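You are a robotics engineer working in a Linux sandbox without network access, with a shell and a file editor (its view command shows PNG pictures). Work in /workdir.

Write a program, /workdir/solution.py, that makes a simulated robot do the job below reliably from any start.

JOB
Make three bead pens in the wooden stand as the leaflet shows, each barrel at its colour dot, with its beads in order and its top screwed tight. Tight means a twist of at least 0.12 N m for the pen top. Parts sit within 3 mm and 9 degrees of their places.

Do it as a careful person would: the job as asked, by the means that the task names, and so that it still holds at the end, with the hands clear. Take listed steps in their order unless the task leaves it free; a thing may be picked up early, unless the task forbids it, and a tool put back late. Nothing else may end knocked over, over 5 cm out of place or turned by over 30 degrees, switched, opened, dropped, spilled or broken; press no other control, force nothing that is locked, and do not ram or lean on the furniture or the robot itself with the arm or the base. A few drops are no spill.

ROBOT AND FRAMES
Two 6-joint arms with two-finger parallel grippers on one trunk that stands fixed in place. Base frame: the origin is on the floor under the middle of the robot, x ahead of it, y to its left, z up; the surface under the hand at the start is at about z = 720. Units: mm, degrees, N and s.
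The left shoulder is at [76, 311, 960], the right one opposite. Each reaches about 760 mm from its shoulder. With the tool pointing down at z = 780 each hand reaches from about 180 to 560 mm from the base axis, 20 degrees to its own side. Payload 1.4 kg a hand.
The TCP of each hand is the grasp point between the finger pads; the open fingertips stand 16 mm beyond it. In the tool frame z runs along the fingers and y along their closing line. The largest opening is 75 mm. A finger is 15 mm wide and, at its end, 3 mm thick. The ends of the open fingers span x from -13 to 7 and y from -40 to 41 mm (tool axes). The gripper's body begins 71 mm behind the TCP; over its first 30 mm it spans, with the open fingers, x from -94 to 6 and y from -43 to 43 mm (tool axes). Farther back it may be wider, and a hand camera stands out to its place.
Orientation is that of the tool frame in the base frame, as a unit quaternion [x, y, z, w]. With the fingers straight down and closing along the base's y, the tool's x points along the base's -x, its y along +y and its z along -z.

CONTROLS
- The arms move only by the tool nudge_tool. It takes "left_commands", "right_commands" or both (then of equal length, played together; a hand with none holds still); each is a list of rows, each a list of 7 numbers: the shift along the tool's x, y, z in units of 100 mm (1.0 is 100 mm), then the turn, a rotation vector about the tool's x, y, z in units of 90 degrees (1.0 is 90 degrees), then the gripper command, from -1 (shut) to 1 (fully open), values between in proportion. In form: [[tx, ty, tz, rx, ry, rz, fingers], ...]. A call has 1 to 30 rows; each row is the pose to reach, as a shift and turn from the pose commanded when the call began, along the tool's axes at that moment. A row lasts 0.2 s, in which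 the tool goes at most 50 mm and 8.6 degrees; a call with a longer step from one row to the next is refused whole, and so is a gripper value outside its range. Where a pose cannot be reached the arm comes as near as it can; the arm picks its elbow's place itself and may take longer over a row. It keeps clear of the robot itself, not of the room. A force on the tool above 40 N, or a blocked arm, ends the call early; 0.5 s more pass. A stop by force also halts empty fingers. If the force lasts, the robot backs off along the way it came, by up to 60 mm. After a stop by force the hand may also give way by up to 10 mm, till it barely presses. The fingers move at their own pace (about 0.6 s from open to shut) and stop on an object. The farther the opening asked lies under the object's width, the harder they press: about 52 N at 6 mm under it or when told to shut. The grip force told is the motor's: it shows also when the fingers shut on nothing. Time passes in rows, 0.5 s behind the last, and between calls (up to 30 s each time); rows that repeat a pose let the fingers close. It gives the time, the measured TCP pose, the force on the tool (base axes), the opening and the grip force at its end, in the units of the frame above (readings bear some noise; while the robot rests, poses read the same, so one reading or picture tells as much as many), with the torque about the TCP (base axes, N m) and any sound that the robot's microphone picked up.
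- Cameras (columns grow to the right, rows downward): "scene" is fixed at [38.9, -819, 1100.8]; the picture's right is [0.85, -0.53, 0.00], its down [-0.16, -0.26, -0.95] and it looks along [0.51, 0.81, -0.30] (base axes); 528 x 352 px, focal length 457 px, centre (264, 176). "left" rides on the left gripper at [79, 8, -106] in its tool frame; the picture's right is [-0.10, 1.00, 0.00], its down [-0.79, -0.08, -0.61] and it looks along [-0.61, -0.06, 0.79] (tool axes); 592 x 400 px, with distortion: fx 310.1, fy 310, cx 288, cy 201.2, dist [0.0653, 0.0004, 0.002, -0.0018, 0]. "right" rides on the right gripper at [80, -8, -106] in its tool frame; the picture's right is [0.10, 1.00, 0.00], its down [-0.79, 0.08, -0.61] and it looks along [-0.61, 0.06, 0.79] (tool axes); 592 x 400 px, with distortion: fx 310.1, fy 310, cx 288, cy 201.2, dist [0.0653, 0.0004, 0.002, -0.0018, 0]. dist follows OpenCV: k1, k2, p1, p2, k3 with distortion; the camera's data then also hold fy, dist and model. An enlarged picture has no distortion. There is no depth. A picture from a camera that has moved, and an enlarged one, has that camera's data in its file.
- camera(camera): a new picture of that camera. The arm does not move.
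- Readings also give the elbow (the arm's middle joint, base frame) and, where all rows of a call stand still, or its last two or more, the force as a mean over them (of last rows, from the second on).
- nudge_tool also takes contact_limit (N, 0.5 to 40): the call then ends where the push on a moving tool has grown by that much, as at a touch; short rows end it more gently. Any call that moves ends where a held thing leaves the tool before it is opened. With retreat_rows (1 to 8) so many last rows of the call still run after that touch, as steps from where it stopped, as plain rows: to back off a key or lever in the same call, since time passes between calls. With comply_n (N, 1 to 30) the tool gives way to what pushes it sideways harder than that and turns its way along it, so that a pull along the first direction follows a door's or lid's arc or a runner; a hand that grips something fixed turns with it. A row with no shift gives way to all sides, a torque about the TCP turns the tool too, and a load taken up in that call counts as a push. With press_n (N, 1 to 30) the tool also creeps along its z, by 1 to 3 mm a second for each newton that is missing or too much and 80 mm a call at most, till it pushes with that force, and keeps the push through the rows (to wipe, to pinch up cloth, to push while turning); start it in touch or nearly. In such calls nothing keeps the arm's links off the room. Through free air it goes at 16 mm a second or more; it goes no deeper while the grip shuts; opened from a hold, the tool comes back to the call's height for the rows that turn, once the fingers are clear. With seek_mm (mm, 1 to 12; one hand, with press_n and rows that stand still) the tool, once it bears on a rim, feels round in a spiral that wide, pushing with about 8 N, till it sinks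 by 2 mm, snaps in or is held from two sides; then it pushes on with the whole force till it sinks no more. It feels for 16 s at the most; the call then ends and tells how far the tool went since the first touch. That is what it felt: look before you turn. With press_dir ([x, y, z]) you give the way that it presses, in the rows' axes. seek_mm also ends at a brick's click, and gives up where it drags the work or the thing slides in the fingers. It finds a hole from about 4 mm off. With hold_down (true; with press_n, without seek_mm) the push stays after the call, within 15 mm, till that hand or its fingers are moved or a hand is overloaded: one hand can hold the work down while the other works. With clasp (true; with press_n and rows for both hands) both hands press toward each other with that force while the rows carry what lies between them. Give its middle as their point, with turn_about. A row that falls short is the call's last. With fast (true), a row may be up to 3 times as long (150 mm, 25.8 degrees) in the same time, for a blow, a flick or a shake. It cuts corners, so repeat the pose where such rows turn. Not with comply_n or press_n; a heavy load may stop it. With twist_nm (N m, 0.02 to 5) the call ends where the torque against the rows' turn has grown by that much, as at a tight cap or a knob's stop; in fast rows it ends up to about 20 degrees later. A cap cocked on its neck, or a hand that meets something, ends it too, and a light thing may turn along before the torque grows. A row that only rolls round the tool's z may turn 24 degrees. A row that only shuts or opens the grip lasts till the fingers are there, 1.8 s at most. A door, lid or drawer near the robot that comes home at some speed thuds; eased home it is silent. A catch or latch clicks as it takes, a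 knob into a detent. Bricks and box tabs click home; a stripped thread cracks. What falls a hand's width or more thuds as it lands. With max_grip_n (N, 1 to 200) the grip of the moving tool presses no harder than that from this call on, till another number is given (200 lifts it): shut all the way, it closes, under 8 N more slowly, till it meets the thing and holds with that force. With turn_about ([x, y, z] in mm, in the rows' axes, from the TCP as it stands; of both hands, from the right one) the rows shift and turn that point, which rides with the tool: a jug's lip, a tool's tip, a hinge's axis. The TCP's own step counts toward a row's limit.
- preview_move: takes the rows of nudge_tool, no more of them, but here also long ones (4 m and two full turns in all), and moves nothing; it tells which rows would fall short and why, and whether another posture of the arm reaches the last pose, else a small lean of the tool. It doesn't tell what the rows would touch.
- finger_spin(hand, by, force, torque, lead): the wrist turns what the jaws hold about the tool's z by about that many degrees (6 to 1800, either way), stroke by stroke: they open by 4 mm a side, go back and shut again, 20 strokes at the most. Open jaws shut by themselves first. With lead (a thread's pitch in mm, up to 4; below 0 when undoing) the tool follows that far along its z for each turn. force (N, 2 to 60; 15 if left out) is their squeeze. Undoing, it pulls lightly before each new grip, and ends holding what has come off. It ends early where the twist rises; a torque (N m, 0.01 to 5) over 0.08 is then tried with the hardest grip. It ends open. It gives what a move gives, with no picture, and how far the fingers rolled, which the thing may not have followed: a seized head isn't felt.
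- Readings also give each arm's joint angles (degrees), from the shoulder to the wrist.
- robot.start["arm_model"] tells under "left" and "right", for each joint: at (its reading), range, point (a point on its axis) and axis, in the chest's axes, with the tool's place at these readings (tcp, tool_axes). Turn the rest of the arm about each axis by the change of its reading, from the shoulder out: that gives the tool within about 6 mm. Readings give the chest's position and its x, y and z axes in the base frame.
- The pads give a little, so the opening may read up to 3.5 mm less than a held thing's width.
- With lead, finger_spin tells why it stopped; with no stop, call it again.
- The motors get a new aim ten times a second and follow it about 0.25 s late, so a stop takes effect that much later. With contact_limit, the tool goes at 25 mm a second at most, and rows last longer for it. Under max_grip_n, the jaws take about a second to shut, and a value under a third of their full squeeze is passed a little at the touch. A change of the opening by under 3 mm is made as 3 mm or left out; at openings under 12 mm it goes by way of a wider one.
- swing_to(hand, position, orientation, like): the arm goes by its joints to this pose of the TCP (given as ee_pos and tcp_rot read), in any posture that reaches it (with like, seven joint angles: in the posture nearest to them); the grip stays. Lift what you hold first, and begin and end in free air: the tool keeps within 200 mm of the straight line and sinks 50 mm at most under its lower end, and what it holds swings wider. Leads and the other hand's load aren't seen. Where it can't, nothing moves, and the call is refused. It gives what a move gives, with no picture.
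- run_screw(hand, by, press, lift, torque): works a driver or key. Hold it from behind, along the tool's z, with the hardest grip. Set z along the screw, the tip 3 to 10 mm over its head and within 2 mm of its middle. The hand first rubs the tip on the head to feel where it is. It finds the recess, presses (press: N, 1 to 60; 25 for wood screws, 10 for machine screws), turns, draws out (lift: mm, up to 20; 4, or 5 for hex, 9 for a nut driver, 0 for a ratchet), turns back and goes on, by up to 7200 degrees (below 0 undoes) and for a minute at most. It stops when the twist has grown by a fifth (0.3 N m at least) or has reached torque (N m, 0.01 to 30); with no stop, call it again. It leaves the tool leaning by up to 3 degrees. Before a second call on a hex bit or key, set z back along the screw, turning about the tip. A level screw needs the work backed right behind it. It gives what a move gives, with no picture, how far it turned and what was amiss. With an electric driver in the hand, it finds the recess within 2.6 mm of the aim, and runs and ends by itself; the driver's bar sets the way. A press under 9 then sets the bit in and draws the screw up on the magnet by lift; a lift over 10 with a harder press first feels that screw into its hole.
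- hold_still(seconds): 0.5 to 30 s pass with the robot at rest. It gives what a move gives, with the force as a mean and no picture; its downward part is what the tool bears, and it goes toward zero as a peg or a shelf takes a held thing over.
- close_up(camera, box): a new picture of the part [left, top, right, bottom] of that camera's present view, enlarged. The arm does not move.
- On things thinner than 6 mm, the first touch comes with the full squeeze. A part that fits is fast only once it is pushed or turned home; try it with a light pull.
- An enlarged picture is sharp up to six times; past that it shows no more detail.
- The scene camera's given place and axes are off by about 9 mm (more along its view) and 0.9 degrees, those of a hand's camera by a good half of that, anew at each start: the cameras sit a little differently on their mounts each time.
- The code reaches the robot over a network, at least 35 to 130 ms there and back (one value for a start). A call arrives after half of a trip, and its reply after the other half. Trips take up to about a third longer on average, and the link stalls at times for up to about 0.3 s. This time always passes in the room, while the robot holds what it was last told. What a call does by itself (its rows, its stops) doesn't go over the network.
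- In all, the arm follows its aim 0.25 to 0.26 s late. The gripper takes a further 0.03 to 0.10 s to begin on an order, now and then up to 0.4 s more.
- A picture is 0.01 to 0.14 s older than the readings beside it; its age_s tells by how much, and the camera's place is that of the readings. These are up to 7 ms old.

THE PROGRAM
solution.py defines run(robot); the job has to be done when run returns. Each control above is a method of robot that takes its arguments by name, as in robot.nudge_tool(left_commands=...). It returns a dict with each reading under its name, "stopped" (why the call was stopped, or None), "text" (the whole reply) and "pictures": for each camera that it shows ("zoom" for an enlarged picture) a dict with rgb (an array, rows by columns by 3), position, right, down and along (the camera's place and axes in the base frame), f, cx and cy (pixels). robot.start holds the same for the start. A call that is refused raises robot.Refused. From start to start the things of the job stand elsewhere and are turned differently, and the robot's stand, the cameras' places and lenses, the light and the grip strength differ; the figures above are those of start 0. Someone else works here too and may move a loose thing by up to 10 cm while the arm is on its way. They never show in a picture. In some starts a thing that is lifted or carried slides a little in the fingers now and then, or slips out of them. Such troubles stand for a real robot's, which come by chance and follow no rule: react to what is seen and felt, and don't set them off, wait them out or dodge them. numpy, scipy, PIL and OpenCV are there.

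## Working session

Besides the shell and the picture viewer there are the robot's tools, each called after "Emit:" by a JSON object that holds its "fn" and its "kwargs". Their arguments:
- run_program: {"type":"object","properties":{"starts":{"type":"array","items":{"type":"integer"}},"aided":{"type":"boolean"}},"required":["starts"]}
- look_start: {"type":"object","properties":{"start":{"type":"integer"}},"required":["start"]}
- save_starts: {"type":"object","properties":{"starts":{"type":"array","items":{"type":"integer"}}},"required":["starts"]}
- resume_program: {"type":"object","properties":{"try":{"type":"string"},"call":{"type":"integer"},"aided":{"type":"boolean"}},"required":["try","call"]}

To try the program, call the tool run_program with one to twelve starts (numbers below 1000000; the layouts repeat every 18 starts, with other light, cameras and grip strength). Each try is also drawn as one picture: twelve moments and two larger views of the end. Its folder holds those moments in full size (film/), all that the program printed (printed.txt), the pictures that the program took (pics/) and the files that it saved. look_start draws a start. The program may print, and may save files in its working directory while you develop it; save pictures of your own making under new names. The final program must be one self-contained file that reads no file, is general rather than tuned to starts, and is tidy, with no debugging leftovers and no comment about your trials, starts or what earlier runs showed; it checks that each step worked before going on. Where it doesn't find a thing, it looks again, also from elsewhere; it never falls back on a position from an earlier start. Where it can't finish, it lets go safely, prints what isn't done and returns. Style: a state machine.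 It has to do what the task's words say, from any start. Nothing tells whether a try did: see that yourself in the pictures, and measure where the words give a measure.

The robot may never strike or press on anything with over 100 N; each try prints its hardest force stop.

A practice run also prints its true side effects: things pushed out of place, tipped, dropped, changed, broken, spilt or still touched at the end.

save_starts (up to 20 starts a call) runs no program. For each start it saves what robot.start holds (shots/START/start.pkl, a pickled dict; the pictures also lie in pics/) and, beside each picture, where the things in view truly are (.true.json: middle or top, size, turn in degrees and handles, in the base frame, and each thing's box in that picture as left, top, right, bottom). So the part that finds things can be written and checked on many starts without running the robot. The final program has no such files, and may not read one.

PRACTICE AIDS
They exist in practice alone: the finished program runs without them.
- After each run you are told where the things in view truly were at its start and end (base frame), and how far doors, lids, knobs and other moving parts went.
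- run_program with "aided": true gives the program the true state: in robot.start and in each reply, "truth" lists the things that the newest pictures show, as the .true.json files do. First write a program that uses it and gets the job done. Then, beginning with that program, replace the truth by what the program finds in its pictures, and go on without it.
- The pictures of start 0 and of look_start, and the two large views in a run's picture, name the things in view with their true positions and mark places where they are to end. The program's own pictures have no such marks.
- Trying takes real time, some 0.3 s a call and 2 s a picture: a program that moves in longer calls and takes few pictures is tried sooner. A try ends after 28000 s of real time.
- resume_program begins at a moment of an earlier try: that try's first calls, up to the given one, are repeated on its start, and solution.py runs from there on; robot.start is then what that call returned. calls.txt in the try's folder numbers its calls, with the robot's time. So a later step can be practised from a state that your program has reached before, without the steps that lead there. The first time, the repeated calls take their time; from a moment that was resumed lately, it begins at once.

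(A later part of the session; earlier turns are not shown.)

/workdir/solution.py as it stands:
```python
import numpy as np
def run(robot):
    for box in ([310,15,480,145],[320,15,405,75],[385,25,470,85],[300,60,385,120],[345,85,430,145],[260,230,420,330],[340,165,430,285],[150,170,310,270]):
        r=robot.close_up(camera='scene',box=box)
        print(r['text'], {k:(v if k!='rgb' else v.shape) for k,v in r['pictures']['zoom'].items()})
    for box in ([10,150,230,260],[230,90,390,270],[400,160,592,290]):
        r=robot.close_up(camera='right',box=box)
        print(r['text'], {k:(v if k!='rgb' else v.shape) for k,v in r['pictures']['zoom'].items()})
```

View /workdir/pics/m.png

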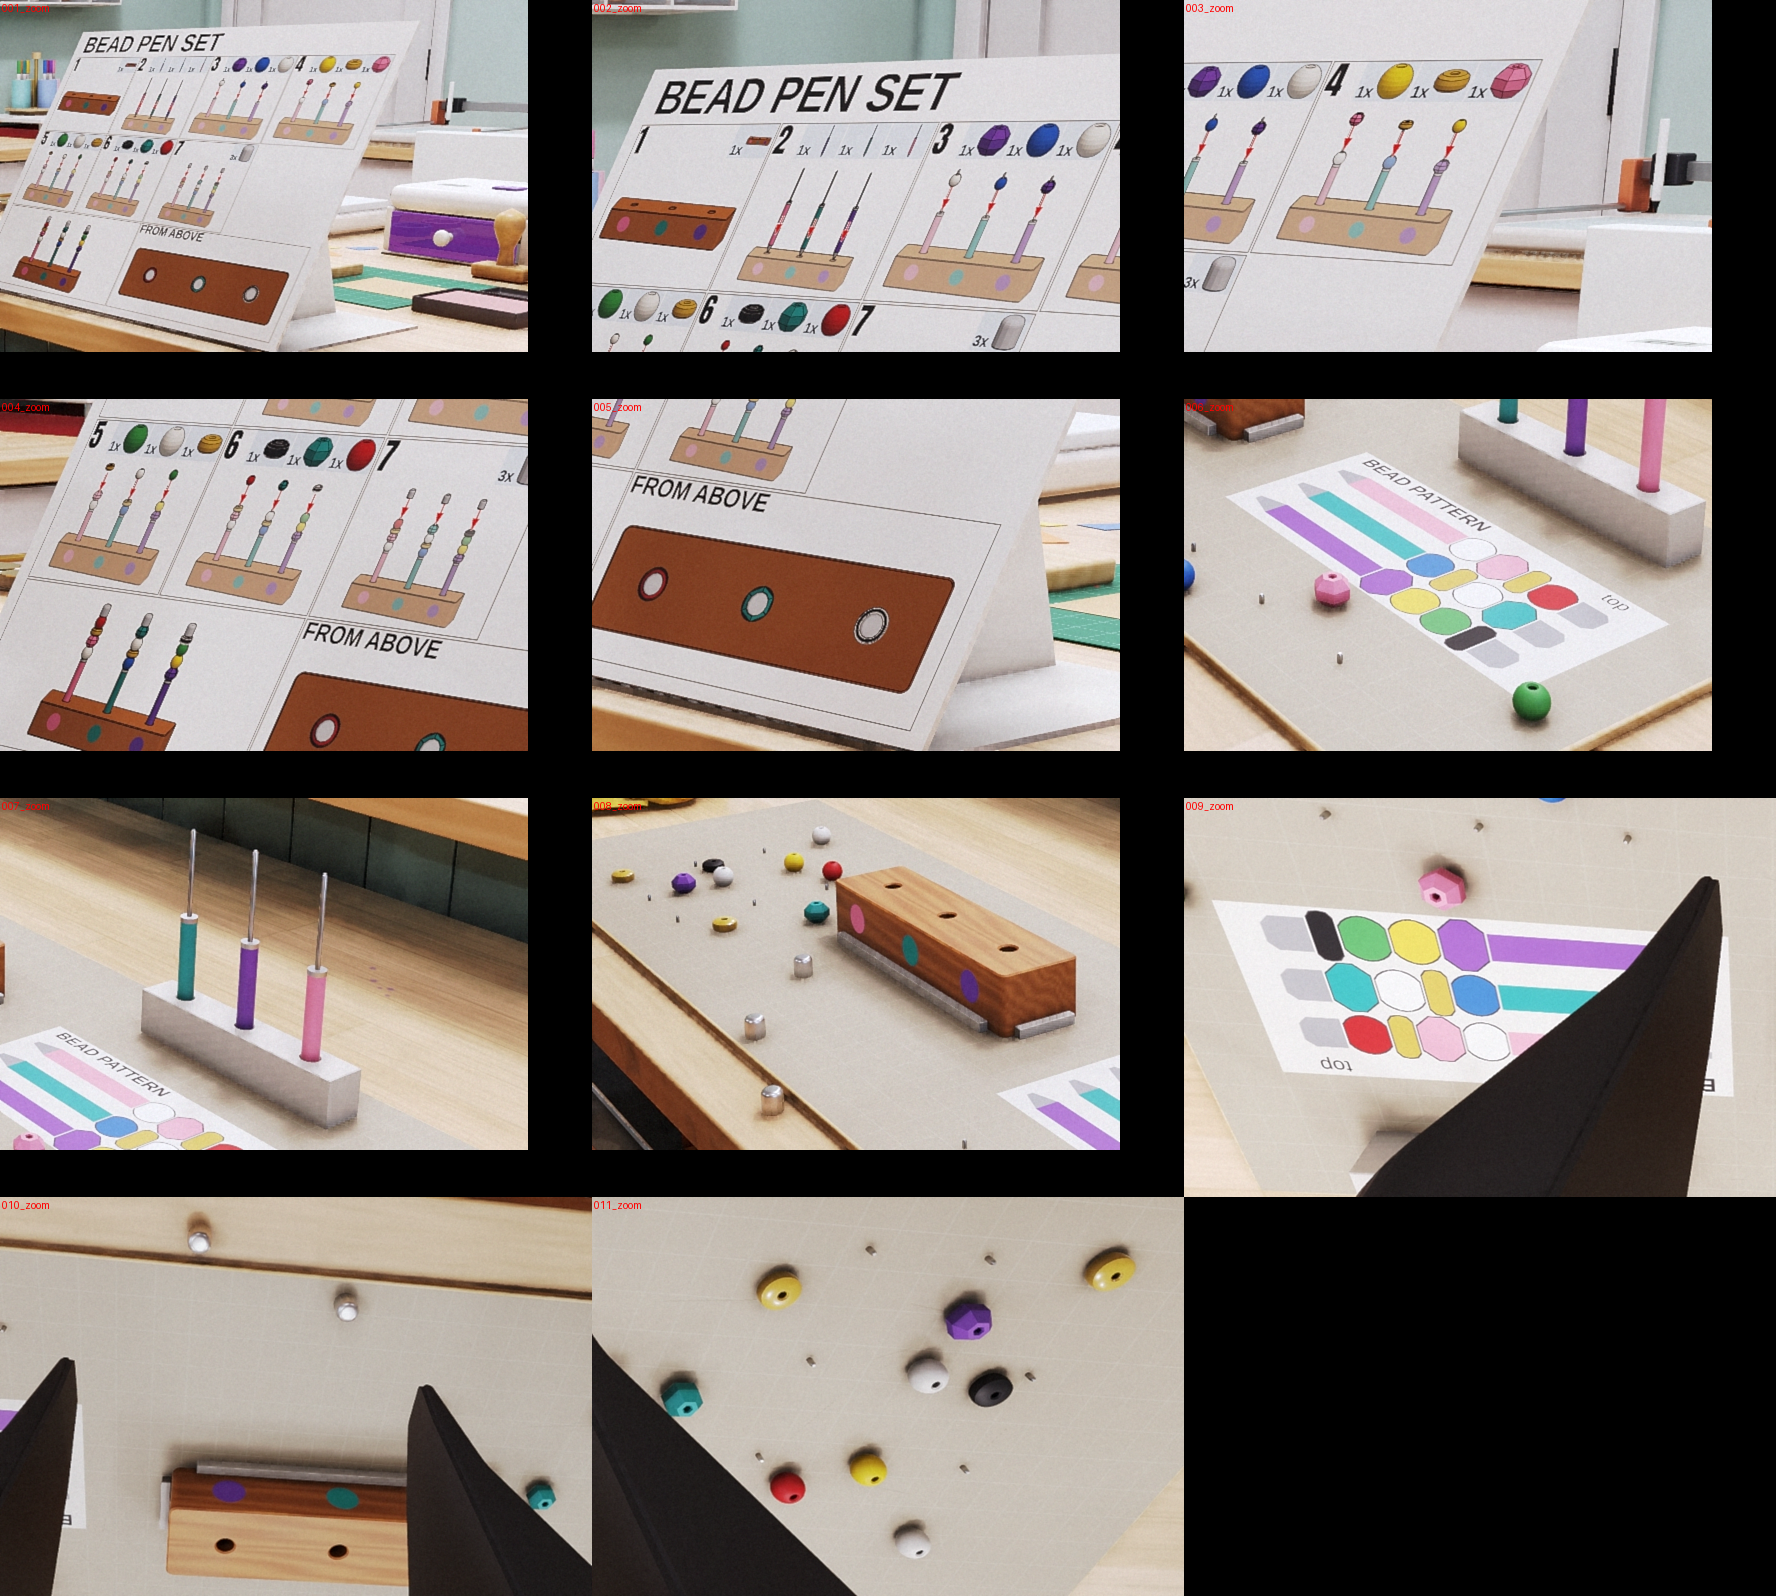

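```bash
cd /workdir; python3 - <<'E'
import json,pickle,numpy as np
for s in range(18):
    T={}
    for c in ('scene','left','right'):
        for t in json.load(open(f'shots/{s}/pics/000_{c}.true.json'))['things']:
            T[(t['name'],tuple(t['centre']))]=t
    d=pickle.load(open(f'shots/{s}/start.pkl','rb'))
    print(s,'L',d['left_ee_pos'],'R',d['right_ee_pos'],'scene',d['pictures']['scene']['position'],d['pictures']['scene']['f'], d['pictures']['left']['f'],d['pictures']['right']['f'], d['chest position'])
    for n in sorted(set(k[0] for k in T)):
        print('   ',n,[(int(k[1][0]),int(k[1][1]),int(k[1][2])) for k in sorted(T) if k[0]==n], [v['size'] for k,v in T.items() if k[0]==n][0])
E
```

```text
0 L [256.6, 467.4, 995.7] R [303.7, -134.4, 955.4] scene [  38.9 -819.  1100.8] 456.7 310.1 310.1 [-0.1, 0.1, 959.9]
    faceted bead [(428, -328, 733), (434, 198, 733), (488, 84, 733)] [16.0, 18.0, 14.0]
    flat bead [(405, 250, 730), (427, 107, 730), (473, 233, 730)] [18.0, 18.0, 8.0]
    pen barrel [(595, -370, 796), (595, -320, 796), (595, -270, 796)] [10.0, 10.0, 140.0]
    pen top [(435, 0, 733)] [12.0, 12.0, 14.0]
    round bead [(375, -276, 733), (442, -445, 733), (465, 195, 733), (525, 195, 733), (540, 159, 733), (575, 245, 733)] [16.0, 16.0, 14.0]
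1 L [356.1, 172.9, 955.7] R [324.1, -84.3, 955.5] scene [ 198.8 -868.2 1117.1] 413.4 310.1 310.1 [0.1, -0.1, 960.0]
    faceted bead [(310, 234, 733), (312, -264, 733), (365, 140, 733)] [16.0, 18.0, 14.0]
    flat bead [(330, 131, 730), (365, 250, 730)] [18.0, 18.0, 8.0]
    pen barrel [(495, -370, 796), (495, -320, 796), (495, -270, 796)] [10.0, 10.0, 140.0]
    pen top [(264, -56, 733), (324, -15, 733)] [12.0, 12.0, 14.0]
    round bead [(265, -397, 733), (320, -189, 733), (365, 195, 733), (400, 314, 733), (443, 118, 733), (466, 232, 733)] [16.0, 16.0, 14.0]
2 L [342.1, 197.5, 955.5] R [306.8, -125.7, 978.7] scene [ 296.9  810.4 1046.2] 435.4 310.1 310.1 [0.1, -0.1, 960.1]
    faceted bead [(239, -282, 728), (305, 195, 733), (365, 140, 733)] [16.0, 18.0, 14.0]
    flat bead [(307, 313, 730), (314, 98, 730), (342, 272, 730)] [18.0, 18.0, 8.0]
    pen barrel [(495, -370, 796), (495, -320, 796), (495, -270, 796)] [10.0, 10.0, 140.0]
    pen top [(248, 78, 726), (301, -23, 733)] [12.0, 12.0, 14.0]
    round bead [(289, -215, 733), (365, 195, 733), (403, 173, 733), (465, 306, 733), (479, 130, 733)] [16.0, 16.0, 14.0]
3 L [307.8, 126.7, 956.5] R [259.1, -83.7, 1007.3] scene [ 116.5  649.8 1357.8] 354.9 310.1 310.1 [0.1, -0.0, 960.0]
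    faceted bead [(239, -265, 733), (255, 195, 733), (345, 99, 733)] [16.0, 18.0, 14.0]
    flat bead [(255, 140, 730), (276, 286, 730), (315, 250, 730)] [18.0, 18.0, 8.0]
    pen barrel [(445, -370, 796), (445, -320, 796), (445, -270, 796)] [10.0, 10.0, 140.0]
    pen top [(214, -42, 733), (275, 39, 733), (293, -171, 733)] [12.0, 12.0, 14.0]
    round bead [(317, 183, 733), (410, 217, 733), (416, 282, 733), (427, 129, 733)] [16.0, 16.0, 14.0]
4 L [314.1, 240.9, 954.7] R [267.8, -43.8, 955.8] scene [  63.5 -726.3 1156.1] 397.3 310.1 310.1 [0.0, 0.2, 960.0]
    faceted bead [(301, -159, 733), (325, 302, 733), (360, 256, 733)] [16.0, 18.0, 14.0]
    flat bead [(305, 240, 730), (306, 377, 730), (354, 401, 730)] [18.0, 18.0, 8.0]
    pen barrel [(495, -270, 796), (495, -220, 796), (495, -170, 796)] [10.0, 10.0, 140.0]
    pen top [(266, 175, 733)] [12.0, 12.0, 14.0]
    round bead [(242, -294, 727), (308, -89, 733), (365, 295, 733), (400, 428, 733), (422, 253, 733), (438, 313, 733)] [16.0, 16.0, 14.0]
5 L [318.6, 232.7, 981.6] R [267.5, -56.6, 978.8] scene [ 157.8  631.3 1411. ] 335.5 310.1 310.1 [0.0, 0.0, 960.0]
    faceted bead [(300, -260, 733), (331, 266, 733), (379, 163, 733)] [16.0, 18.0, 14.0]
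    flat bead [(309, 336, 730), (321, 197, 730), (355, 319, 730)] [18.0, 18.0, 8.0]
    pen barrel [(495, -320, 796), (495, -270, 796), (495, -220, 796)] [10.0, 10.0, 140.0]
    pen top [(247, 125, 727)] [12.0, 12.0, 14.0]
    round bead [(284, -296, 733), (340, -229, 733), (395, 225, 733), (455, 237, 733), (455, 331, 733), (476, 155, 733)] [16.0, 16.0, 14.0]
6 L [291.5, 266.9, 1011.3] R [268.0, -38.8, 955.3] scene [ 131.1  885.5 1090.6] 472.3 310.1 310.1 [-0.1, 0.1, 959.9]
    faceted bead [(267, -226, 733), (293, 312, 733), (365, 198, 733)] [16.0, 18.0, 14.0]
    flat bead [(298, 197, 730), (323, 376, 730), (366, 369, 730)] [18.0, 18.0, 8.0]
    pen barrel [(495, -270, 796), (495, -220, 796), (495, -170, 796)] [10.0, 10.0, 140.0]
    pen top [(325, 120, 733)] [12.0, 12.0, 14.0]
    round bead [(238, -286, 727), (271, -93, 733), (383, 286, 733), (418, 331, 733), (439, 423, 733), (473, 266, 733)] [16.0, 16.0, 14.0]
7 L [292.9, 156.5, 1018.2] R [267.3, -41.5, 955.6] scene [ 281.9  848.  1132.5] 421.0 310.1 310.1 [-0.1, -0.0, 960.0]
    faceted bead [(323, 206, 733), (365, 190, 733)] [16.0, 18.0, 14.0]
    flat bead [(318, 162, 730), (328, 272, 730), (351, 364, 730)] [18.0, 18.0, 8.0]
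    pen barrel [(495, -320, 796), (495, -270, 796), (495, -220, 796)] [10.0, 10.0, 140.0]
    pen top [(258, 23, 733), (267, 91, 733), (304, -106, 733)] [12.0, 12.0, 14.0]
    round bead [(245, -203, 727), (365, 245, 733), (393, 299, 733), (454, 184, 733), (472, 242, 733)] [16.0, 16.0, 14.0]
8 L [338.1, 358.5, 978.4] R [269.0, -5.0, 956.1] scene [ 272.3 -718.3 1103.9] 434.2 310.1 310.1 [-0.1, -0.0, 960.0]
    faceted bead [(305, 345, 733), (308, -121, 733), (364, 257, 733)] [16.0, 18.0, 14.0]
    flat bead [(320, 258, 730), (322, 379, 730), (388, 372, 730)] [18.0, 18.0, 8.0]
    pen barrel [(495, -220, 796), (495, -170, 796), (495, -120, 796)] [10.0, 10.0, 140.0]
    pen top [(296, 191, 733)] [12.0, 12.0, 14.0]
    round bead [(268, -42, 733), (285, -210, 733), (347, 334, 733), (412, 230, 733), (419, 460, 733), (453, 323, 733)] [16.0, 16.0, 14.0]
9 L [321.5, 231.2, 1013.0] R [265.5, -57.2, 955.2] scene [ 380.6  976.1 1043. ] 430.7 310.1 310.1 [-0.1, 0.0, 959.9]
    faceted bead [(426, -168, 733), (436, 351, 733), (454, 302, 733)] [16.0, 18.0, 14.0]
    flat bead [(395, 304, 730), (411, 491, 730), (480, 424, 730)] [18.0, 18.0, 8.0]
    pen barrel [(595, -220, 796), (595, -170, 796), (595, -120, 796)] [10.0, 10.0, 140.0]
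    pen top [(346, 147, 726)] [12.0, 12.0, 14.0]
    round bead [(356, -65, 733), (438, -265, 733), (481, 344, 733), (498, 242, 733), (498, 387, 733), (564, 362, 733)] [16.0, 16.0, 14.0]
10 L [296.0, 261.5, 1021.3] R [299.2, -397.2, 950.5] scene [ -14.8  614.4 1385.7] 438.5 310.1 310.1 [-0.1, 0.0, 960.2]
    faceted bead [(368, -154, 733), (415, 352, 733), (465, 290, 733)] [16.0, 18.0, 14.0]
    flat bead [(405, 290, 730), (425, 400, 730), (500, 455, 730)] [18.0, 18.0, 8.0]
    pen barrel [(595, -220, 796), (595, -170, 796), (595, -120, 796)] [10.0, 10.0, 140.0]
    pen top [(393, 193, 733)] [12.0, 12.0, 14.0]
    round bead [(371, -118, 733), (447, -266, 733), (465, 345, 733), (552, 258, 733), (574, 425, 733), (580, 306, 733)] [16.0, 16.0, 14.0]
11 L [275.4, 285.3, 955.1] R [270.1, -27.4, 955.7] scene [  48.1  738.2 1340.4] 364.4 310.1 310.1 [0.1, -0.0, 960.0]
    faceted bead [(255, 295, 733), (320, 216, 733)] [16.0, 18.0, 14.0]
    flat bead [(266, 373, 730), (277, 187, 730), (315, 427, 730)] [18.0, 18.0, 8.0]
    pen barrel [(445, -270, 796), (445, -220, 796), (445, -170, 796)] [10.0, 10.0, 140.0]
    pen top [(227, 108, 733), (276, 6, 733), (289, 127, 733)] [12.0, 12.0, 14.0]
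    round bead [(237, -127, 733), (315, 295, 733), (403, 202, 733), (408, 286, 733), (420, 403, 733)] [16.0, 16.0, 14.0]
12 L [346.8, 185.9, 956.2] R [285.7, -427.2, 983.6] scene [ 278.9  858.4 1078.1] 448.3 310.1 310.1 [-0.0, 0.0, 960.0]
    faceted bead [(418, 280, 733), (431, -299, 733), (490, 179, 733)] [16.0, 18.0, 14.0]
    flat bead [(410, 158, 730), (435, 377, 730), (465, 300, 730)] [18.0, 18.0, 8.0]
    pen barrel [(595, -320, 796), (595, -270, 796), (595, -220, 796)] [10.0, 10.0, 140.0]
    pen top [(342, 124, 727)] [12.0, 12.0, 14.0]
    round bead [(356, -392, 733), (396, -168, 733), (452, 261, 733), (510, 274, 733), (511, 356, 733), (562, 184, 733)] [16.0, 16.0, 14.0]
13 L [285.3, 399.9, 983.2] R [270.8, -6.8, 955.3] scene [ 208.9  968.8 1106.5] 412.9 310.1 310.1 [0.1, -0.0, 960.0]
    faceted bead [(267, 326, 733), (293, -167, 733), (315, 290, 733)] [16.0, 18.0, 14.0]
    flat bead [(262, 497, 730), (264, 280, 730), (344, 449, 730)] [18.0, 18.0, 8.0]
    pen barrel [(445, -220, 796), (445, -170, 796), (445, -120, 796)] [10.0, 10.0, 140.0]
    pen top [(198, 186, 727), (292, 149, 733)] [12.0, 12.0, 14.0]
    round bead [(237, -54, 733), (315, 345, 733), (375, 345, 733), (402, 292, 733), (406, 483, 733)] [16.0, 16.0, 14.0]
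14 L [370.4, 202.3, 955.6] R [307.9, -127.4, 955.4] scene [ 367.3  832.8 1075.9] 462.2 310.1 310.1 [0.1, 0.0, 960.0]
    faceted bead [(308, -233, 733), (355, 195, 733), (419, 88, 733)] [16.0, 18.0, 14.0]
    flat bead [(342, 110, 730), (352, 269, 730), (383, 308, 730)] [18.0, 18.0, 8.0]
    pen barrel [(545, -370, 796), (545, -320, 796), (545, -270, 796)] [10.0, 10.0, 140.0]
    pen top [(318, 46, 733)] [12.0, 12.0, 14.0]
    round bead [(291, -368, 727), (343, -210, 733), (405, 177, 733), (451, 298, 733), (518, 165, 733), (523, 113, 733)] [16.0, 16.0, 14.0]
15 L [227.8, 503.0, 992.5] R [320.9, -78.4, 955.6] scene [ 445.2  927.1 1394.9] 436.2 310.1 310.1 [-0.1, -0.2, 959.9]
    faceted bead [(452, -251, 733), (455, 295, 733), (491, 266, 733)] [16.0, 18.0, 14.0]
    flat bead [(455, 240, 730), (456, 385, 730), (521, 369, 730)] [18.0, 18.0, 8.0]
    pen barrel [(645, -270, 796), (645, -220, 796), (645, -170, 796)] [10.0, 10.0, 140.0]
    pen top [(421, 86, 733)] [12.0, 12.0, 14.0]
    round bead [(416, -194, 733), (464, -361, 733), (492, 311, 733), (565, 324, 733), (619, 206, 733), (623, 339, 733)] [16.0, 16.0, 14.0]
16 L [306.7, 125.0, 955.8] R [300.2, -145.1, 1024.2] scene [ 322.2  712.9 1127.8] 403.2 310.1 310.1 [-0.1, 0.0, 959.8]
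    faceted bead [(370, -363, 733), (424, 157, 733), (465, 90, 733)] [16.0, 18.0, 14.0]
    flat bead [(392, 34, 730), (407, 255, 730), (465, 200, 730)] [18.0, 18.0, 8.0]
    pen barrel [(595, -420, 796), (595, -370, 796), (595, -320, 796)] [10.0, 10.0, 140.0]
    pen top [(345, -73, 726)] [12.0, 12.0, 14.0]
    round bead [(444, -497, 733), (445, -324, 733), (465, 145, 733), (485, 41, 733), (509, 110, 733), (577, 176, 733)] [16.0, 16.0, 14.0]
17 L [303.2, 254.9, 1012.8] R [268.4, -25.9, 956.3] scene [  -3.   743.9 1113.2] 421.5 310.1 310.1 [0.0, -0.1, 959.9]
    faceted bead [(355, 295, 733), (397, -234, 733), (434, 225, 733)] [16.0, 18.0, 14.0]
    flat bead [(350, 399, 730), (389, 197, 730), (415, 350, 730)] [18.0, 18.0, 8.0]
    pen barrel [(545, -270, 796), (545, -220, 796), (545, -170, 796)] [10.0, 10.0, 140.0]
    pen top [(294, 81, 727)] [12.0, 12.0, 14.0]
    round bead [(309, -266, 733), (311, -174, 733), (432, 318, 733), (467, 383, 733), (515, 217, 733), (518, 280, 733)] [16.0, 16.0, 14.0]
```

View /workdir/runs/003_start0/film.png

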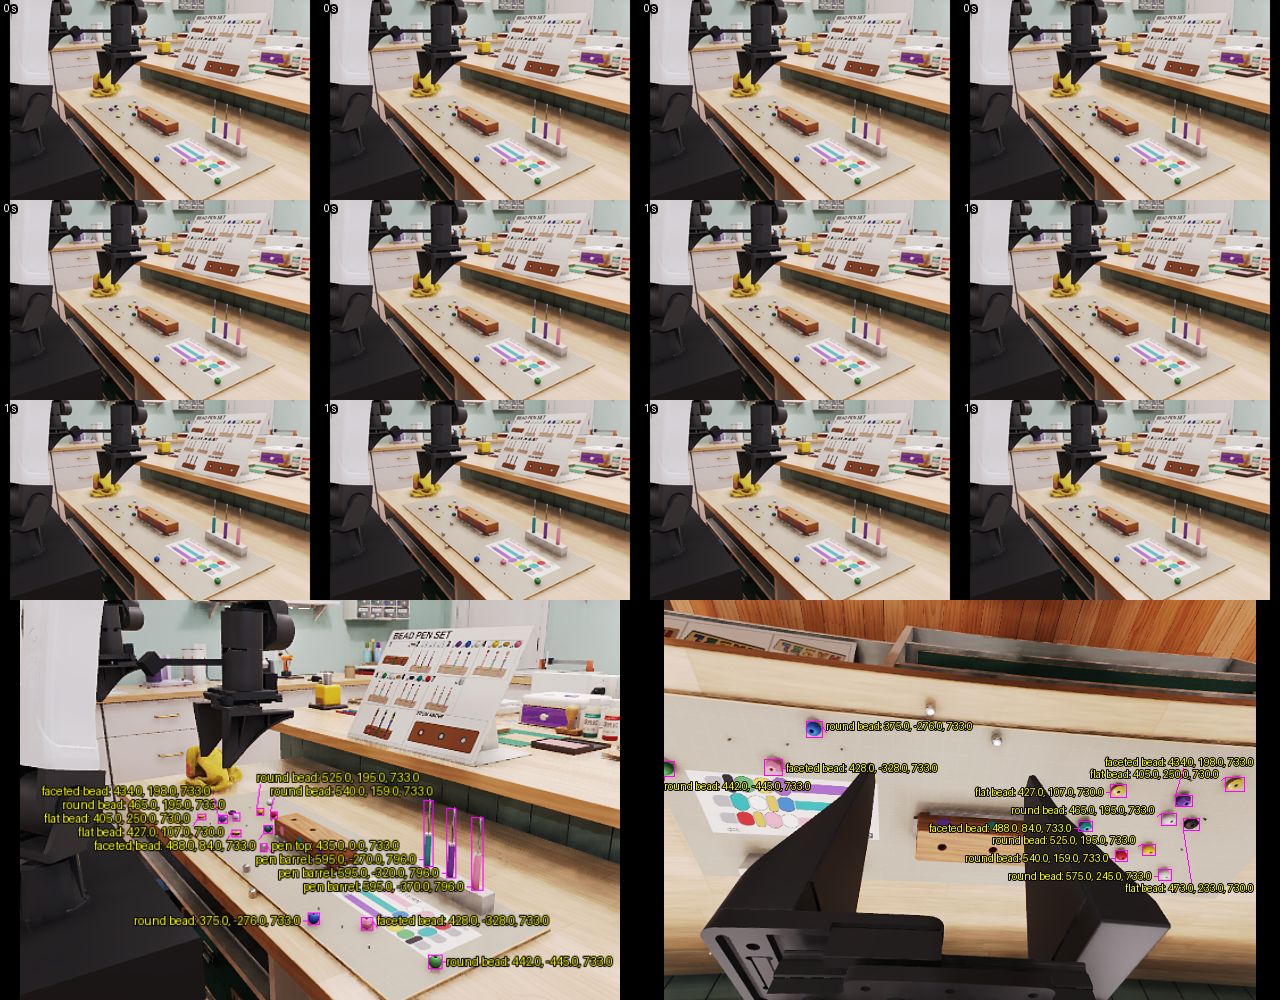

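```bash
cd /workdir; mkdir -p dev; cat > dev/lib0.py <<'E'
import numpy as np, pickle, time
from scipy.spatial.transform import Rotation as Rot
np.set_printoptions(precision=2,suppress=True,linewidth=160)
DOWN=np.array([[-1.,0,0],[0,1,0],[0,0,-1]])
def rz(d): return Rot.from_euler('z',d,degrees=True).as_matrix()
def ry(d): return Rot.from_euler('y',d,degrees=True).as_matrix()
def rx(d): return Rot.from_euler('x',d,degrees=True).as_matrix()
class Bot:
    def __init__(s,robot):
        s.r=robot; s.last=robot.start; s.g={'left':1.,'right':1.}; s.log=[]
        for h in s.g: s.g[h]=min(1,s.last[h+'_grip_width']/37.5-1) if s.last[h+'_grip_force']<5 else -1
    def upd(s,r):
        if 'left_ee_pos' in r: s.last=r
        return r
    def pose(s,h):
        return np.array(s.last[h+'_ee_pos']),Rot.from_quat(s.last[h+'_tcp_rot']).as_matrix()
    def rel(s,h,d,rv=(0,0,0),g=None,step=30,hold=0,n=None,**kw):
        p,R=s.pose(h); d=R.T@np.array(d,float); rv=R.T@np.array(rv,float)
        if g is not None: s.g[h]=g
        n=n or int(max(1,np.ceil(np.linalg.norm(d)/step),np.ceil(np.linalg.norm(rv)/8)))
        rows=[[*(d*k/n/100),*(rv*k/n/90),s.g[h]] for k in range(1,n+1)]
        rows+=[rows[-1]]*hold
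        return s.upd(s.r.nudge_tool(**{h+'_commands':[[float(v) for v in r] for r in rows]},**kw))
    def goto(s,h,p1,R1=None,**kw):
        p,R=s.pose(h)
        rv=Rot.from_matrix(R1@R.T).as_rotvec(degrees=True) if R1 is not None else (0,0,0)
        return s.rel(h,np.array(p1)-p,rv,**kw)
    def show(s,h,tag=''):
        p,R=s.pose(h); l=s.last
        print(tag,l['time_s'],h,p,Rot.from_matrix(R@DOWN.T).as_rotvec(degrees=True),'F',l[h+'_force'],'T',l[h+'_ft_torque'],'w',l[h+'_grip_width'],l[h+'_grip_force'],l[h+'_joint angles'],l['stopped'])
    def keep(s,r,tag=''):
        s.log.append((tag,{k:v for k,v in r.items()},{k:v for k,v in s.last.items() if k!='pictures'})); return r
    def pic(s,c,tag=''): return s.keep(s.upd(s.r.camera(camera=c)),tag)
    def zoom(s,c,box,tag=''): return s.keep(s.r.close_up(camera=c,box=[int(b) for b in box]),tag)
    def save(s): pickle.dump(s.log,open('log.pkl','wb'))
E
cat > dev/e1.py <<'E'
def run(robot):
    b=Bot(robot); h='right'
    t=time.time()
    r=b.goto(h,[500,-110,880],DOWN); print(r['text']); print(r.keys(), r['pictures'].keys()); b.show(h,'go')
    for i in range(3):
        b.goto(h,[500,-110,880],DOWN); b.show(h,'corr')
    print(time.time()-t); t=time.time()
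    r=b.pic(h); print(r['text'],r.keys())
    print(time.time()-t); t=time.time()
    for ax in range(3):
        for sg in (1,-1,1):
            p0=b.pose(h)[0]; out=[]
            for i in range(8):
                d=np.zeros(3); d[ax]=sg*1.0
                b.rel(h,d); out.append(b.pose(h)[0]-p0)
            print(ax,sg,np.array(out).T, sep='\n'); b.show(h)
    print(time.time()-t); t=time.time()
    for i in range(3):
        b.upd(robot.hold_still(seconds=1)); b.show(h,'hold')
    print(robot.preview_move(right_commands=[[0,0,-1,0,0,0,1],[0,0,-2,0,0,0,1]])['text'])
    b.save()
E
cat dev/lib0.py dev/e1.py > solution.py
```

```text
(no output)
```

Emit:
{"fn": "run_program", "kwargs": {"starts": [0], "aided": true}}

```text
start 0: the program ran to its end; ended at 69 s after 81 calls; force stops 0; side effects: none; picture: runs/004_start0/film.png
truly, at the start (base frame, mm): pen barrel middle [595.0, -370.0, 796.0], turned -90.0 degrees; round bead middle [465.0, 195.0, 733.0], turned -90.0 degrees; faceted bead middle [428.0, -328.0, 733.0], turned 148.0 degrees; flat bead middle [405.0, 250.0, 730.0], turned -90.0 degrees; round bead middle [540.0, 159.0, 733.0], turned -65.0 degrees; pen barrel middle [595.0, -270.0, 796.0], turned -90.0 degrees; round bead middle [375.0, -276.0, 733.0], turned -122.0 degrees; flat bead middle [427.0, 107.0, 730.0], turned 34.0 degrees; round bead middle [575.0, 245.0, 733.0], turned -3.0 degrees; faceted bead middle [488.0, 84.0, 733.0], turned -115.0 degrees; pen barrel middle [595.0, -320.0, 796.0], turned -90.0 degrees; faceted bead middle [434.0, 198.0, 733.0], turned -176.0 degrees; round bead middle [525.0, 195.0, 733.0], turned -90.0 degrees; round bead middle [442.0, -445.0, 733.0], turned -83.0 degrees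; flat bead middle [473.0, 233.0, 730.0], turned 78.0 degrees; pen top middle [435.0, 0.0, 733.0], turned 177.0 degrees
truly, at the end (base frame, mm): pen barrel middle [595.0, -370.0, 796.0], turned -90.0 degrees; round bead middle [465.0, 195.0, 733.0], turned -90.0 degrees; faceted bead middle [428.0, -328.0, 733.0], turned 148.0 degrees; flat bead middle [405.0, 250.0, 730.0], turned -90.0 degrees; round bead middle [540.0, 159.0, 733.0], turned -65.0 degrees; pen barrel middle [595.0, -270.0, 796.0], turned -90.0 degrees; round bead middle [375.0, -276.0, 733.0], turned -122.0 degrees; flat bead middle [427.0, 107.0, 730.0], turned 34.0 degrees; faceted bead middle [488.0, 84.0, 733.0], turned -115.0 degrees; pen barrel middle [595.0, -320.0, 796.0], turned -90.0 degrees; faceted bead middle [434.0, 198.0, 733.0], turned -176.0 degrees; round bead middle [525.0, 195.0, 733.0], turned -90.0 degrees; round bead middle [442.0, -445.0, 733.0], turned -83.0 degrees; flat bead middle [473.0, 233.0, 730.0], turned 78.0 degrees; pen top middle [435.0, 0.0, 733.0], turned 177.0 degrees; pen top middle [369.0, -68.0, 733.0], turned -173.0 degrees
, 21.7] None
1
1
[[  0.1   0.1   3.    3.1   2.6  -1.1  -4.2  -4.2]
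 [ -0.1  -0.1   1.3   2.1   2.7   1.1   0.4   0.7]
 [  0.    0.   -0.2  -0.2  -2.5  -7.2 -10.8 -10.7]]
 31.3 right [ 492.9 -109.   875.6] [ 0.69 -0.92 -0.11] F [-1.4, -0.7, -0.2] T [0.02, 0.02, 0.05] w 74.9 0.0 [21.7, 66.5, 0.0, 25.6, 86.9, 89.7, 21.8] None
1
-1
[[ -0.3  -4.6  -4.   -4.   -2.1  -1.9  -2.3  -3. ]
 [  0.   -2.1  -2.6  -3.3  -3.1  -3.   -3.5  -3.9]
 [ -0.8  -7.5  -8.8 -10.4  -7.3  -7.2  -8.2  -8.5]]
 38.1 right [ 489.9 -112.9  867.1] [ 0.23  0.46 -0.34] F [1.0, 0.2, -1.1] T [0.03, 0.02, 0.0] w 74.9 0.2 [21.4, 66.5, 0.0, 27.8, 86.1, 89.7, 21.7] None
1
1
[[ 0.1  0.5 -0.3  1.   1.2  2.9  3.4  3.3]
 [ 0.   0.3  0.7  1.7  1.8  3.3  4.1  4.1]
 [ 0.1  0.2  0.   2.1  2.3  8.3 10.3 10.4]]
 44.6 right [ 493.2 -108.8  877.5] [ 0.8  -1.15 -0.11] F [-3.1, -1.7, -1.3] T [0.05, -0.05, 0.0] w 74.9 0.1 [21.7, 66.3, 0.0, 25.5, 86.9, 89.7, 21.8] None
2
1
[[0.4 3.  2.9 3.  2.8 2.8 5.3 0.3]
 [0.4 1.3 1.4 1.5 1.2 1.2 2.2 0.2]
 [0.1 4.1 4.2 4.3 4.3 4.4 7.2 0.7]]
 51.4 right [ 493.5 -108.6  878.2] [ 0.8  -1.26 -0.11] F [-2.1, -1.3, -1.0] T [0.07, -0.08, -0.01] w 74.9 0.0 [21.7, 66.3, 0.0, 25.3, 87.0, 89.7, 21.8] None
2
-1
[[ 0.1  0.5  0.5 -0.1 -0.1 -0.1  0.1  4.5]
 [ 0.   0.3  0.3  0.3  0.2  0.1  0.2  2. ]
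 [ 0.1  0.1  0.1 -0.5 -0.7 -0.7  0.5  5.8]]
 57.8 right [ 498.  -106.6  884. ] [ 1.37 -2.75 -0.11] F [-4.0, -1.4, -0.8] T [0.05, -0.09, 0.04] w 74.9 0.1 [21.8, 66.2, 0.0, 24.0, 86.8, 89.7, 21.8] None
2
1
[[0.1 0.1 0.1 1.1 1.2 1.2 1.3 1.3]
 [0.  0.3 0.3 0.7 0.8 0.7 0.7 0.7]
 [0.  0.1 0.1 1.8 1.9 1.9 2.  2. ]]
 64.3 right [ 499.3 -105.9  886. ] [ 1.6  -3.09 -0.11] F [-1.1, -0.7, 0.3] T [0.05, -0.09, 0.02] w 74.9 0.0 [21.8, 66.2, 0.0, 23.4, 86.9, 89.7, 21.8] None
49.72115111351013
hold 65.9 right [ 499.3 -105.8  886. ] [ 1.49 -3.09 -0.11] F [-1.9, -0.7, -0.4] T [0.08, -0.13, 0.01] w 74.9 0.0 [21.8, 66.2, 0.0, 23.4, 86.9, 89.7, 21.8] None
hold 67.5 right [ 499.3 -105.8  886. ] [ 1.49 -3.09 -0.11] F [-1.7, -1.2, -0.1] T [0.1, -0.11, 0.02] w 74.9 0.0 [21.8, 66.2, 0.0, 23.4, 86.9, 89.7, 21.8] None
hold 69.2 right [ 499.3 -105.8  885.9] [ 1.49 -3.09 -0.11] F [-0.8, -2.1, -0.2] T [0.09, -0.09, -0.01] w 74.9 0.1 [21.8, 66.2, 0.0, 23.4, 86.9, 89.7, 21.8] None
right hand would fall short: row 1, 2 (row 1: joint 4 at its end (1 is at the shoulder); short by 92.0 mm and 0.0 degrees; no clear posture reaches the last pose from here; it does with the tool turned by [21.0, -21.0, 0.0] degrees about the base axes)
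```

```bash
cd /workdir; d=$(ls -d runs/* | tail -1); cat $d/printed.txt; ls $d $d/pics
```

```text
time_s: 2.3
left_ee_pos: [256.7, 467.4, 995.7]
left_tcp_rot: [-0.006, 1.0, 0.002, 0.001]
left_force: [-0.7, 0.6, 0.9]
left_ft_torque: [0.0, -0.01, 0.03]
left_grip_width: 74.9
left_grip_force: 0.0
left_joint angles: [-34.9, 4.6, 0.0, 96.2, 79.0, 90.1, -34.2]
left_elbow: [94.0, 323.2, 1222.9]
right_ee_pos: [491.1, -106.9, 881.4]
right_tcp_rot: [0.002, 1.0, 0.008, 0.01]
right_force: [0.2, 1.0, 0.7]
right_ft_torque: [0.01, -0.01, -0.03]
right_grip_width: 74.9
right_grip_force: 0.0
right_joint angles: [22.0, 65.7, 0.0, 25.8, 87.1, 89.6, 22.2]
right_elbow: [301.9, -202.0, 1069.1]
right hand out of reach, approached as far as the arm can: row 8 (row 8: joint 4 at its end (1 is at the shoulder); short by 10.0 mm and 0.0 degrees)
right joints allow a turn about the tool's z of: [90.0, -10.0]
chest position: [-0.1, 0.1, 959.9]
chest axes: [[1.0, 0.0, 0.0], [0.0, 1.0, 0.0], [0.0, 0.0, 1.0]]
dict_keys(['stopped', 'text', 'time_s', 'left_ee_pos', 'left_tcp_rot', 'left_force', 'left_ft_torque', 'left_grip_width', 'left_grip_force', 'left_joint angles', 'left_elbow', 'right_ee_pos', 'right_tcp_rot', 'right_force', 'right_ft_torque', 'right_grip_width', 'right_grip_force', 'right_joint angles', 'right_elbow', 'right hand out of reach, approached as far as the arm can', "right joints allow a turn about the tool's z of", 'chest position', 'chest axes', 'truth', 'pictures']) dict_keys([])
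go 2.3 right [ 491.1 -106.9  881.4] [ 0.92 -1.15 -0.23] F [0.2, 1.0, 0.7] T [0.01, -0.01, -0.03] w 74.9 0.0 [22.0, 65.7, 0.0, 25.8, 87.1, 89.6, 22.2] None
corr 3.1 right [ 489.9 -107.6  879.5] [ 0.69 -0.69 -0.11] F [2.2, 1.7, 0.0] T [-0.01, -0.03, -0.05] w 74.9 0.1 [22.0, 65.7, 0.0, 26.3, 87.1, 89.6, 22.1] None
corr 3.9 right [ 489.9 -107.7  879.4] [ 0.69 -0.69 -0.11] F [2.6, 2.3, 0.1] T [0.02, -0.04, -0.04] w 74.9 0.1 [22.0, 65.7, 0.0, 26.4, 87.1, 89.6, 22.1] None
corr 4.7 right [ 489.6 -108.1  879.3] [ 0.57 -0.57  0.  ] F [-2.3, -0.3, -0.9] T [0.02, -0.01, -0.06] w 74.9 0.1 [21.9, 65.6, 0.0, 26.5, 87.1, 89.6, 21.9] None
3.8792502880096436
taken dict_keys(['stopped', 'text', 'taken', 'truth', 'pictures'])
0.8347005844116211
0
1
[[ 5.3  7.1  6.1  7.6  3.8  3.5  3.5  9.6]
 [ 1.7  1.   0.   0.2 -1.8 -2.1 -2.2 -0.2]
 [ 7.3  7.8  6.7  6.6  1.   0.9  0.9  7.5]]
 11.7 right [ 499.2 -108.3  886.8] [ 1.6  -2.98 -0.23] F [-5.4, -1.3, -0.5] T [0.06, -0.09, -0.03] w 74.9 0.0 [21.5, 65.8, 0.0, 24.0, 86.8, 89.6, 21.8] None
0
-1
[[  0.1   0.4  -2.4 -12.2 -13.  -13.2 -13.5 -15.7]
 [ -0.1   0.   -1.   -5.   -5.6  -5.6  -5.3  -5.7]
 [  0.    0.1  -3.9 -16.5 -19.7 -19.8 -18.8 -20. ]]
 18.1 right [ 483.5 -114.   866.8] [-0.11  1.15 -0.23] F [6.9, 2.9, 0.4] T [0.02, 0.04, -0.04] w 74.9 0.1 [21.6, 64.3, 0.0, 32.2, 84.7, 89.6, 21.8] None
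0
1
[[ 0.3  3.7  8.3  9.1 11.  10.9 11.  13.6]
 [-0.2  1.   2.6  2.7  3.4  3.3  3.3  4.3]
 [ 0.2  4.5 14.9 20.8 20.5 20.3 20.3 19.5]]
 24.6 right [ 497.1 -109.7  886.3] [ 1.26 -2.41 -0.23] F [-5.0, -2.2, -0.4] T [0.09, -0.09, -0.02] w 74.9 0.1 [21.4, 65.5, 0.0, 24.9, 86.9, 89.7, 21.7] None
1
1
[[  0.1   0.1   3.    3.1   2.6  -1.1  -4.2  -4.2]
 [ -0.1  -0.1   1.3   2.1   2.7   1.1   0.4   0.7]
 [  0.    0.   -0.2  -0.2  -2.5  -7.2 -10.8 -10.7]]
 31.3 right [ 492.9 -109.   875.6] [ 0.69 -0.92 -0.11] F [-1.4, -0.7, -0.2] T [0.02, 0.02, 0.05] w 74.9 0.0 [21.7, 66.5, 0.0, 25.6, 86.9, 89.7, 21.8] None
1
-1
[[ -0.3  -4.6  -4.   -4.   -2.1  -1.9  -2.3  -3. ]
 [  0.   -2.1  -2.6  -3.3  -3.1  -3.   -3.5  -3.9]
 [ -0.8  -7.5  -8.8 -10.4  -7.3  -7.2  -8.2  -8.5]]
 38.1 right [ 489.9 -112.9  867.1] [ 0.23  0.46 -0.34] F [1.0, 0.2, -1.1] T [0.03, 0.02, 0.0] w 74.9 0.2 [21.4, 66.5, 0.0, 27.8, 86.1, 89.7, 21.7] None
1
1
[[ 0.1  0.5 -0.3  1.   1.2  2.9  3.4  3.3]
 [ 0.   0.3  0.7  1.7  1.8  3.3  4.1  4.1]
 [ 0.1  0.2  0.   2.1  2.3  8.3 10.3 10.4]]
 44.6 right [ 493.2 -108.8  877.5] [ 0.8  -1.15 -0.11] F [-3.1, -1.7, -1.3] T [0.05, -0.05, 0.0] w 74.9 0.1 [21.7, 66.3, 0.0, 25.5, 86.9, 89.7, 21.8] None
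2
1
[[0.4 3.  2.9 3.  2.8 2.8 5.3 0.3]
 [0.4 1.3 1.4 1.5 1.2 1.2 2.2 0.2]
 [0.1 4.1 4.2 4.3 4.3 4.4 7.2 0.7]]
 51.4 right [ 493.5 -108.6  878.2] [ 0.8  -1.26 -0.11] F [-2.1, -1.3, -1.0] T [0.07, -0.08, -0.01] w 74.9 0.0 [21.7, 66.3, 0.0, 25.3, 87.0, 89.7, 21.8] None
2
-1
[[ 0.1  0.5  0.5 -0.1 -0.1 -0.1  0.1  4.5]
 [ 0.   0.3  0.3  0.3  0.2  0.1  0.2  2. ]
 [ 0.1  0.1  0.1 -0.5 -0.7 -0.7  0.5  5.8]]
 57.8 right [ 498.  -106.6  884. ] [ 1.37 -2.75 -0.11] F [-4.0, -1.4, -0.8] T [0.05, -0.09, 0.04] w 74.9 0.1 [21.8, 66.2, 0.0, 24.0, 86.8, 89.7, 21.8] None
2
1
[[0.1 0.1 0.1 1.1 1.2 1.2 1.3 1.3]
 [0.  0.3 0.3 0.7 0.8 0.7 0.7 0.7]
 [0.  0.1 0.1 1.8 1.9 1.9 2.  2. ]]
 64.3 right [ 499.3 -105.9  886. ] [ 1.6  -3.09 -0.11] F [-1.1, -0.7, 0.3] T [0.05, -0.09, 0.02] w 74.9 0.0 [21.8, 66.2, 0.0, 23.4, 86.9, 89.7, 21.8] None
49.72115111351013
hold 65.9 right [ 499.3 -105.8  886. ] [ 1.49 -3.09 -0.11] F [-1.9, -0.7, -0.4] T [0.08, -0.13, 0.01] w 74.9 0.0 [21.8, 66.2, 0.0, 23.4, 86.9, 89.7, 21.8] None
hold 67.5 right [ 499.3 -105.8  886. ] [ 1.49 -3.09 -0.11] F [-1.7, -1.2, -0.1] T [0.1, -0.11, 0.02] w 74.9 0.0 [21.8, 66.2, 0.0, 23.4, 86.9, 89.7, 21.8] None
hold 69.2 right [ 499.3 -105.8  885.9] [ 1.49 -3.09 -0.11] F [-0.8, -2.1, -0.2] T [0.09, -0.09, -0.01] w 74.9 0.1 [21.8, 66.2, 0.0, 23.4, 86.9, 89.7, 21.8] None
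right hand would fall short: row 1, 2 (row 1: joint 4 at its end (1 is at the shoulder); short by 92.0 mm and 0.0 degrees; no clear posture reaches the last pose from here; it does with the tool turned by [21.0, -21.0, 0.0] degrees about the base axes)
runs/004_start0:
calls.txt
film
film.png
log.pkl
pics
printed.txt
solution.py

runs/004_start0/pics:
000_left.json
000_left.png
000_right.json
000_right.png
000_scene.json
000_scene.png
005_right.json
005_right.png
```

```bash
cd /workdir; cat > dev/kin.py <<'E'
class Kin:
    def __init__(s,m,chest=(0,0,960.)):
        k=[0,1,3,4,5,6]
        s.at=np.array(m['at'])[k]; s.rng=np.array(m['range'])[k]
        s.pt=np.array(m['point'])[k]+chest; ax=np.array(m['axis'])[k]; s.ax=ax/np.linalg.norm(ax,axis=1)[:,None]
        s.tcp=np.array(m['tcp'])+chest; s.R=Rot.from_matrix(np.array(m['tool_axes']).T).as_matrix()
    def fk(s,q):
        R=np.eye(3); t=np.zeros(3); A=[];P=[]
        for i in range(6):
            A.append(R@s.ax[i]); P.append(R@s.pt[i]+t)
            Q=Rot.from_rotvec(s.ax[i]*np.radians(q[i]-s.at[i])).as_matrix()
            t=t+R@(s.pt[i]-Q@s.pt[i]); R=R@Q
        p=R@s.tcp+t; A=np.array(A);P=np.array(P)
        J=np.vstack([np.cross(A,p-P).T*np.pi/180,A.T])
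        return p,R@s.R,J
    def ik(s,p,R,q=None):
        q=np.array(s.at if q is None else q,float)
        for i in range(60):
            p0,R0,J=s.fk(q)
            e=np.r_[p-p0,3*Rot.from_matrix(R@R0.T).as_rotvec(degrees=True)]
            if np.abs(e).max()<.02: break
            J[3:]*=3
            dq=np.linalg.solve(J.T@J+.05*np.eye(6),J.T@e); dq*=min(1,20/np.abs(dq).max())
            q=np.clip(q+dq,s.rng[:,0],s.rng[:,1])
        return q,np.linalg.norm(e)
def tool(yaw,tilt): return rz(yaw)@ry(-tilt)@DOWN
E
cat dev/lib0.py dev/kin.py > dev/devlib.py; cd dev; python3 - <<'E'
from devlib import *
d=pickle.load(open('../shots/0/start.pkl','rb'))
K=Kin(d['arm_model']['right'])
print(tool(0,30))
for z in (735,800,880,920):
  for th in (0,15,25,30,35,40,50,60,75):
    ok=[]
    q=None
    for r in range(100,760,10):
        q1,e=K.ik(np.array([60+r,-300,z]),tool(0,th))
        m=np.minimum(q1-K.rng[:,0],K.rng[:,1]-q1).min()
        if e<1 and m>3 and q1[2]>22: ok.append(r)
    print(z,th,(ok[0],ok[-1]) if ok else None, end=' | ')
  print()
E
cd ..; cat > dev/e1.py <<'E'
def run(robot):
    b=Bot(robot); h='right'
    P=np.array([480,-130,880.]); R=tool(20,30)
    r=b.goto(h,P,R); b.show(h,'go')
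    for i in range(3):
        b.rel(h,[0,0,0]); b.show(h,'zero')
    r=b.pic(h)
    for ax in range(3):
        for sg in (1,-1):
            p0=b.pose(h)[0]; out=[]
            for i in range(8):
                d=np.zeros(3); d[ax]=sg*1.0
                b.rel(h,d); out.append(b.pose(h)[0]-p0); b.keep(b.last,'s')
            print(ax,sg,np.array(out).T, sep='\n'); b.show(h)
    for ax in range(3):
        for sg in (1,-1,-1,1):
            p0=b.pose(h)[0]
            d=np.zeros(3); d[ax]=sg*15.0
            b.rel(h,d,n=5,hold=2); print(d,b.pose(h)[0]-p0,b.pose(h)[0]); b.keep(b.last,'l')
    b.pic('scene')
    b.save()
E
cat dev/devlib.py dev/e1.py > solution.py
```

```text
[[-0.87  0.    0.5 ]
 [ 0.    1.    0.  ]
 [-0.5   0.   -0.87]]
735 0 (100, 490) | 735 15 (140, 550) | 735 25 (180, 590) | 735 30 (210, 610) | 735 35 (220, 630) | 735 40 (240, 650) | 735 50 (270, 680) | 735 60 (350, 710) | 735 75 (490, 740) | 
800 0 (100, 480) | 800 15 (100, 540) | 800 25 (150, 590) | 800 30 (180, 610) | 800 35 (200, 630) | 800 40 (230, 650) | 800 50 (270, 680) | 800 60 (310, 720) | 800 75 (440, 750) | 
880 0 (100, 450) | 880 15 (100, 520) | 880 25 (100, 570) | 880 30 (100, 590) | 880 35 (100, 610) | 880 40 (110, 630) | 880 50 (160, 670) | 880 60 (270, 710) | 880 75 (340, 750) | 
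920 0 (100, 430) | 920 15 (100, 510) | 920 25 (100, 550) | 920 30 (100, 580) | 920 35 (100, 600) | 920 40 (100, 620) | 920 50 (140, 660) | 920 60 (180, 700) | 920 75 (320, 750) | 
```

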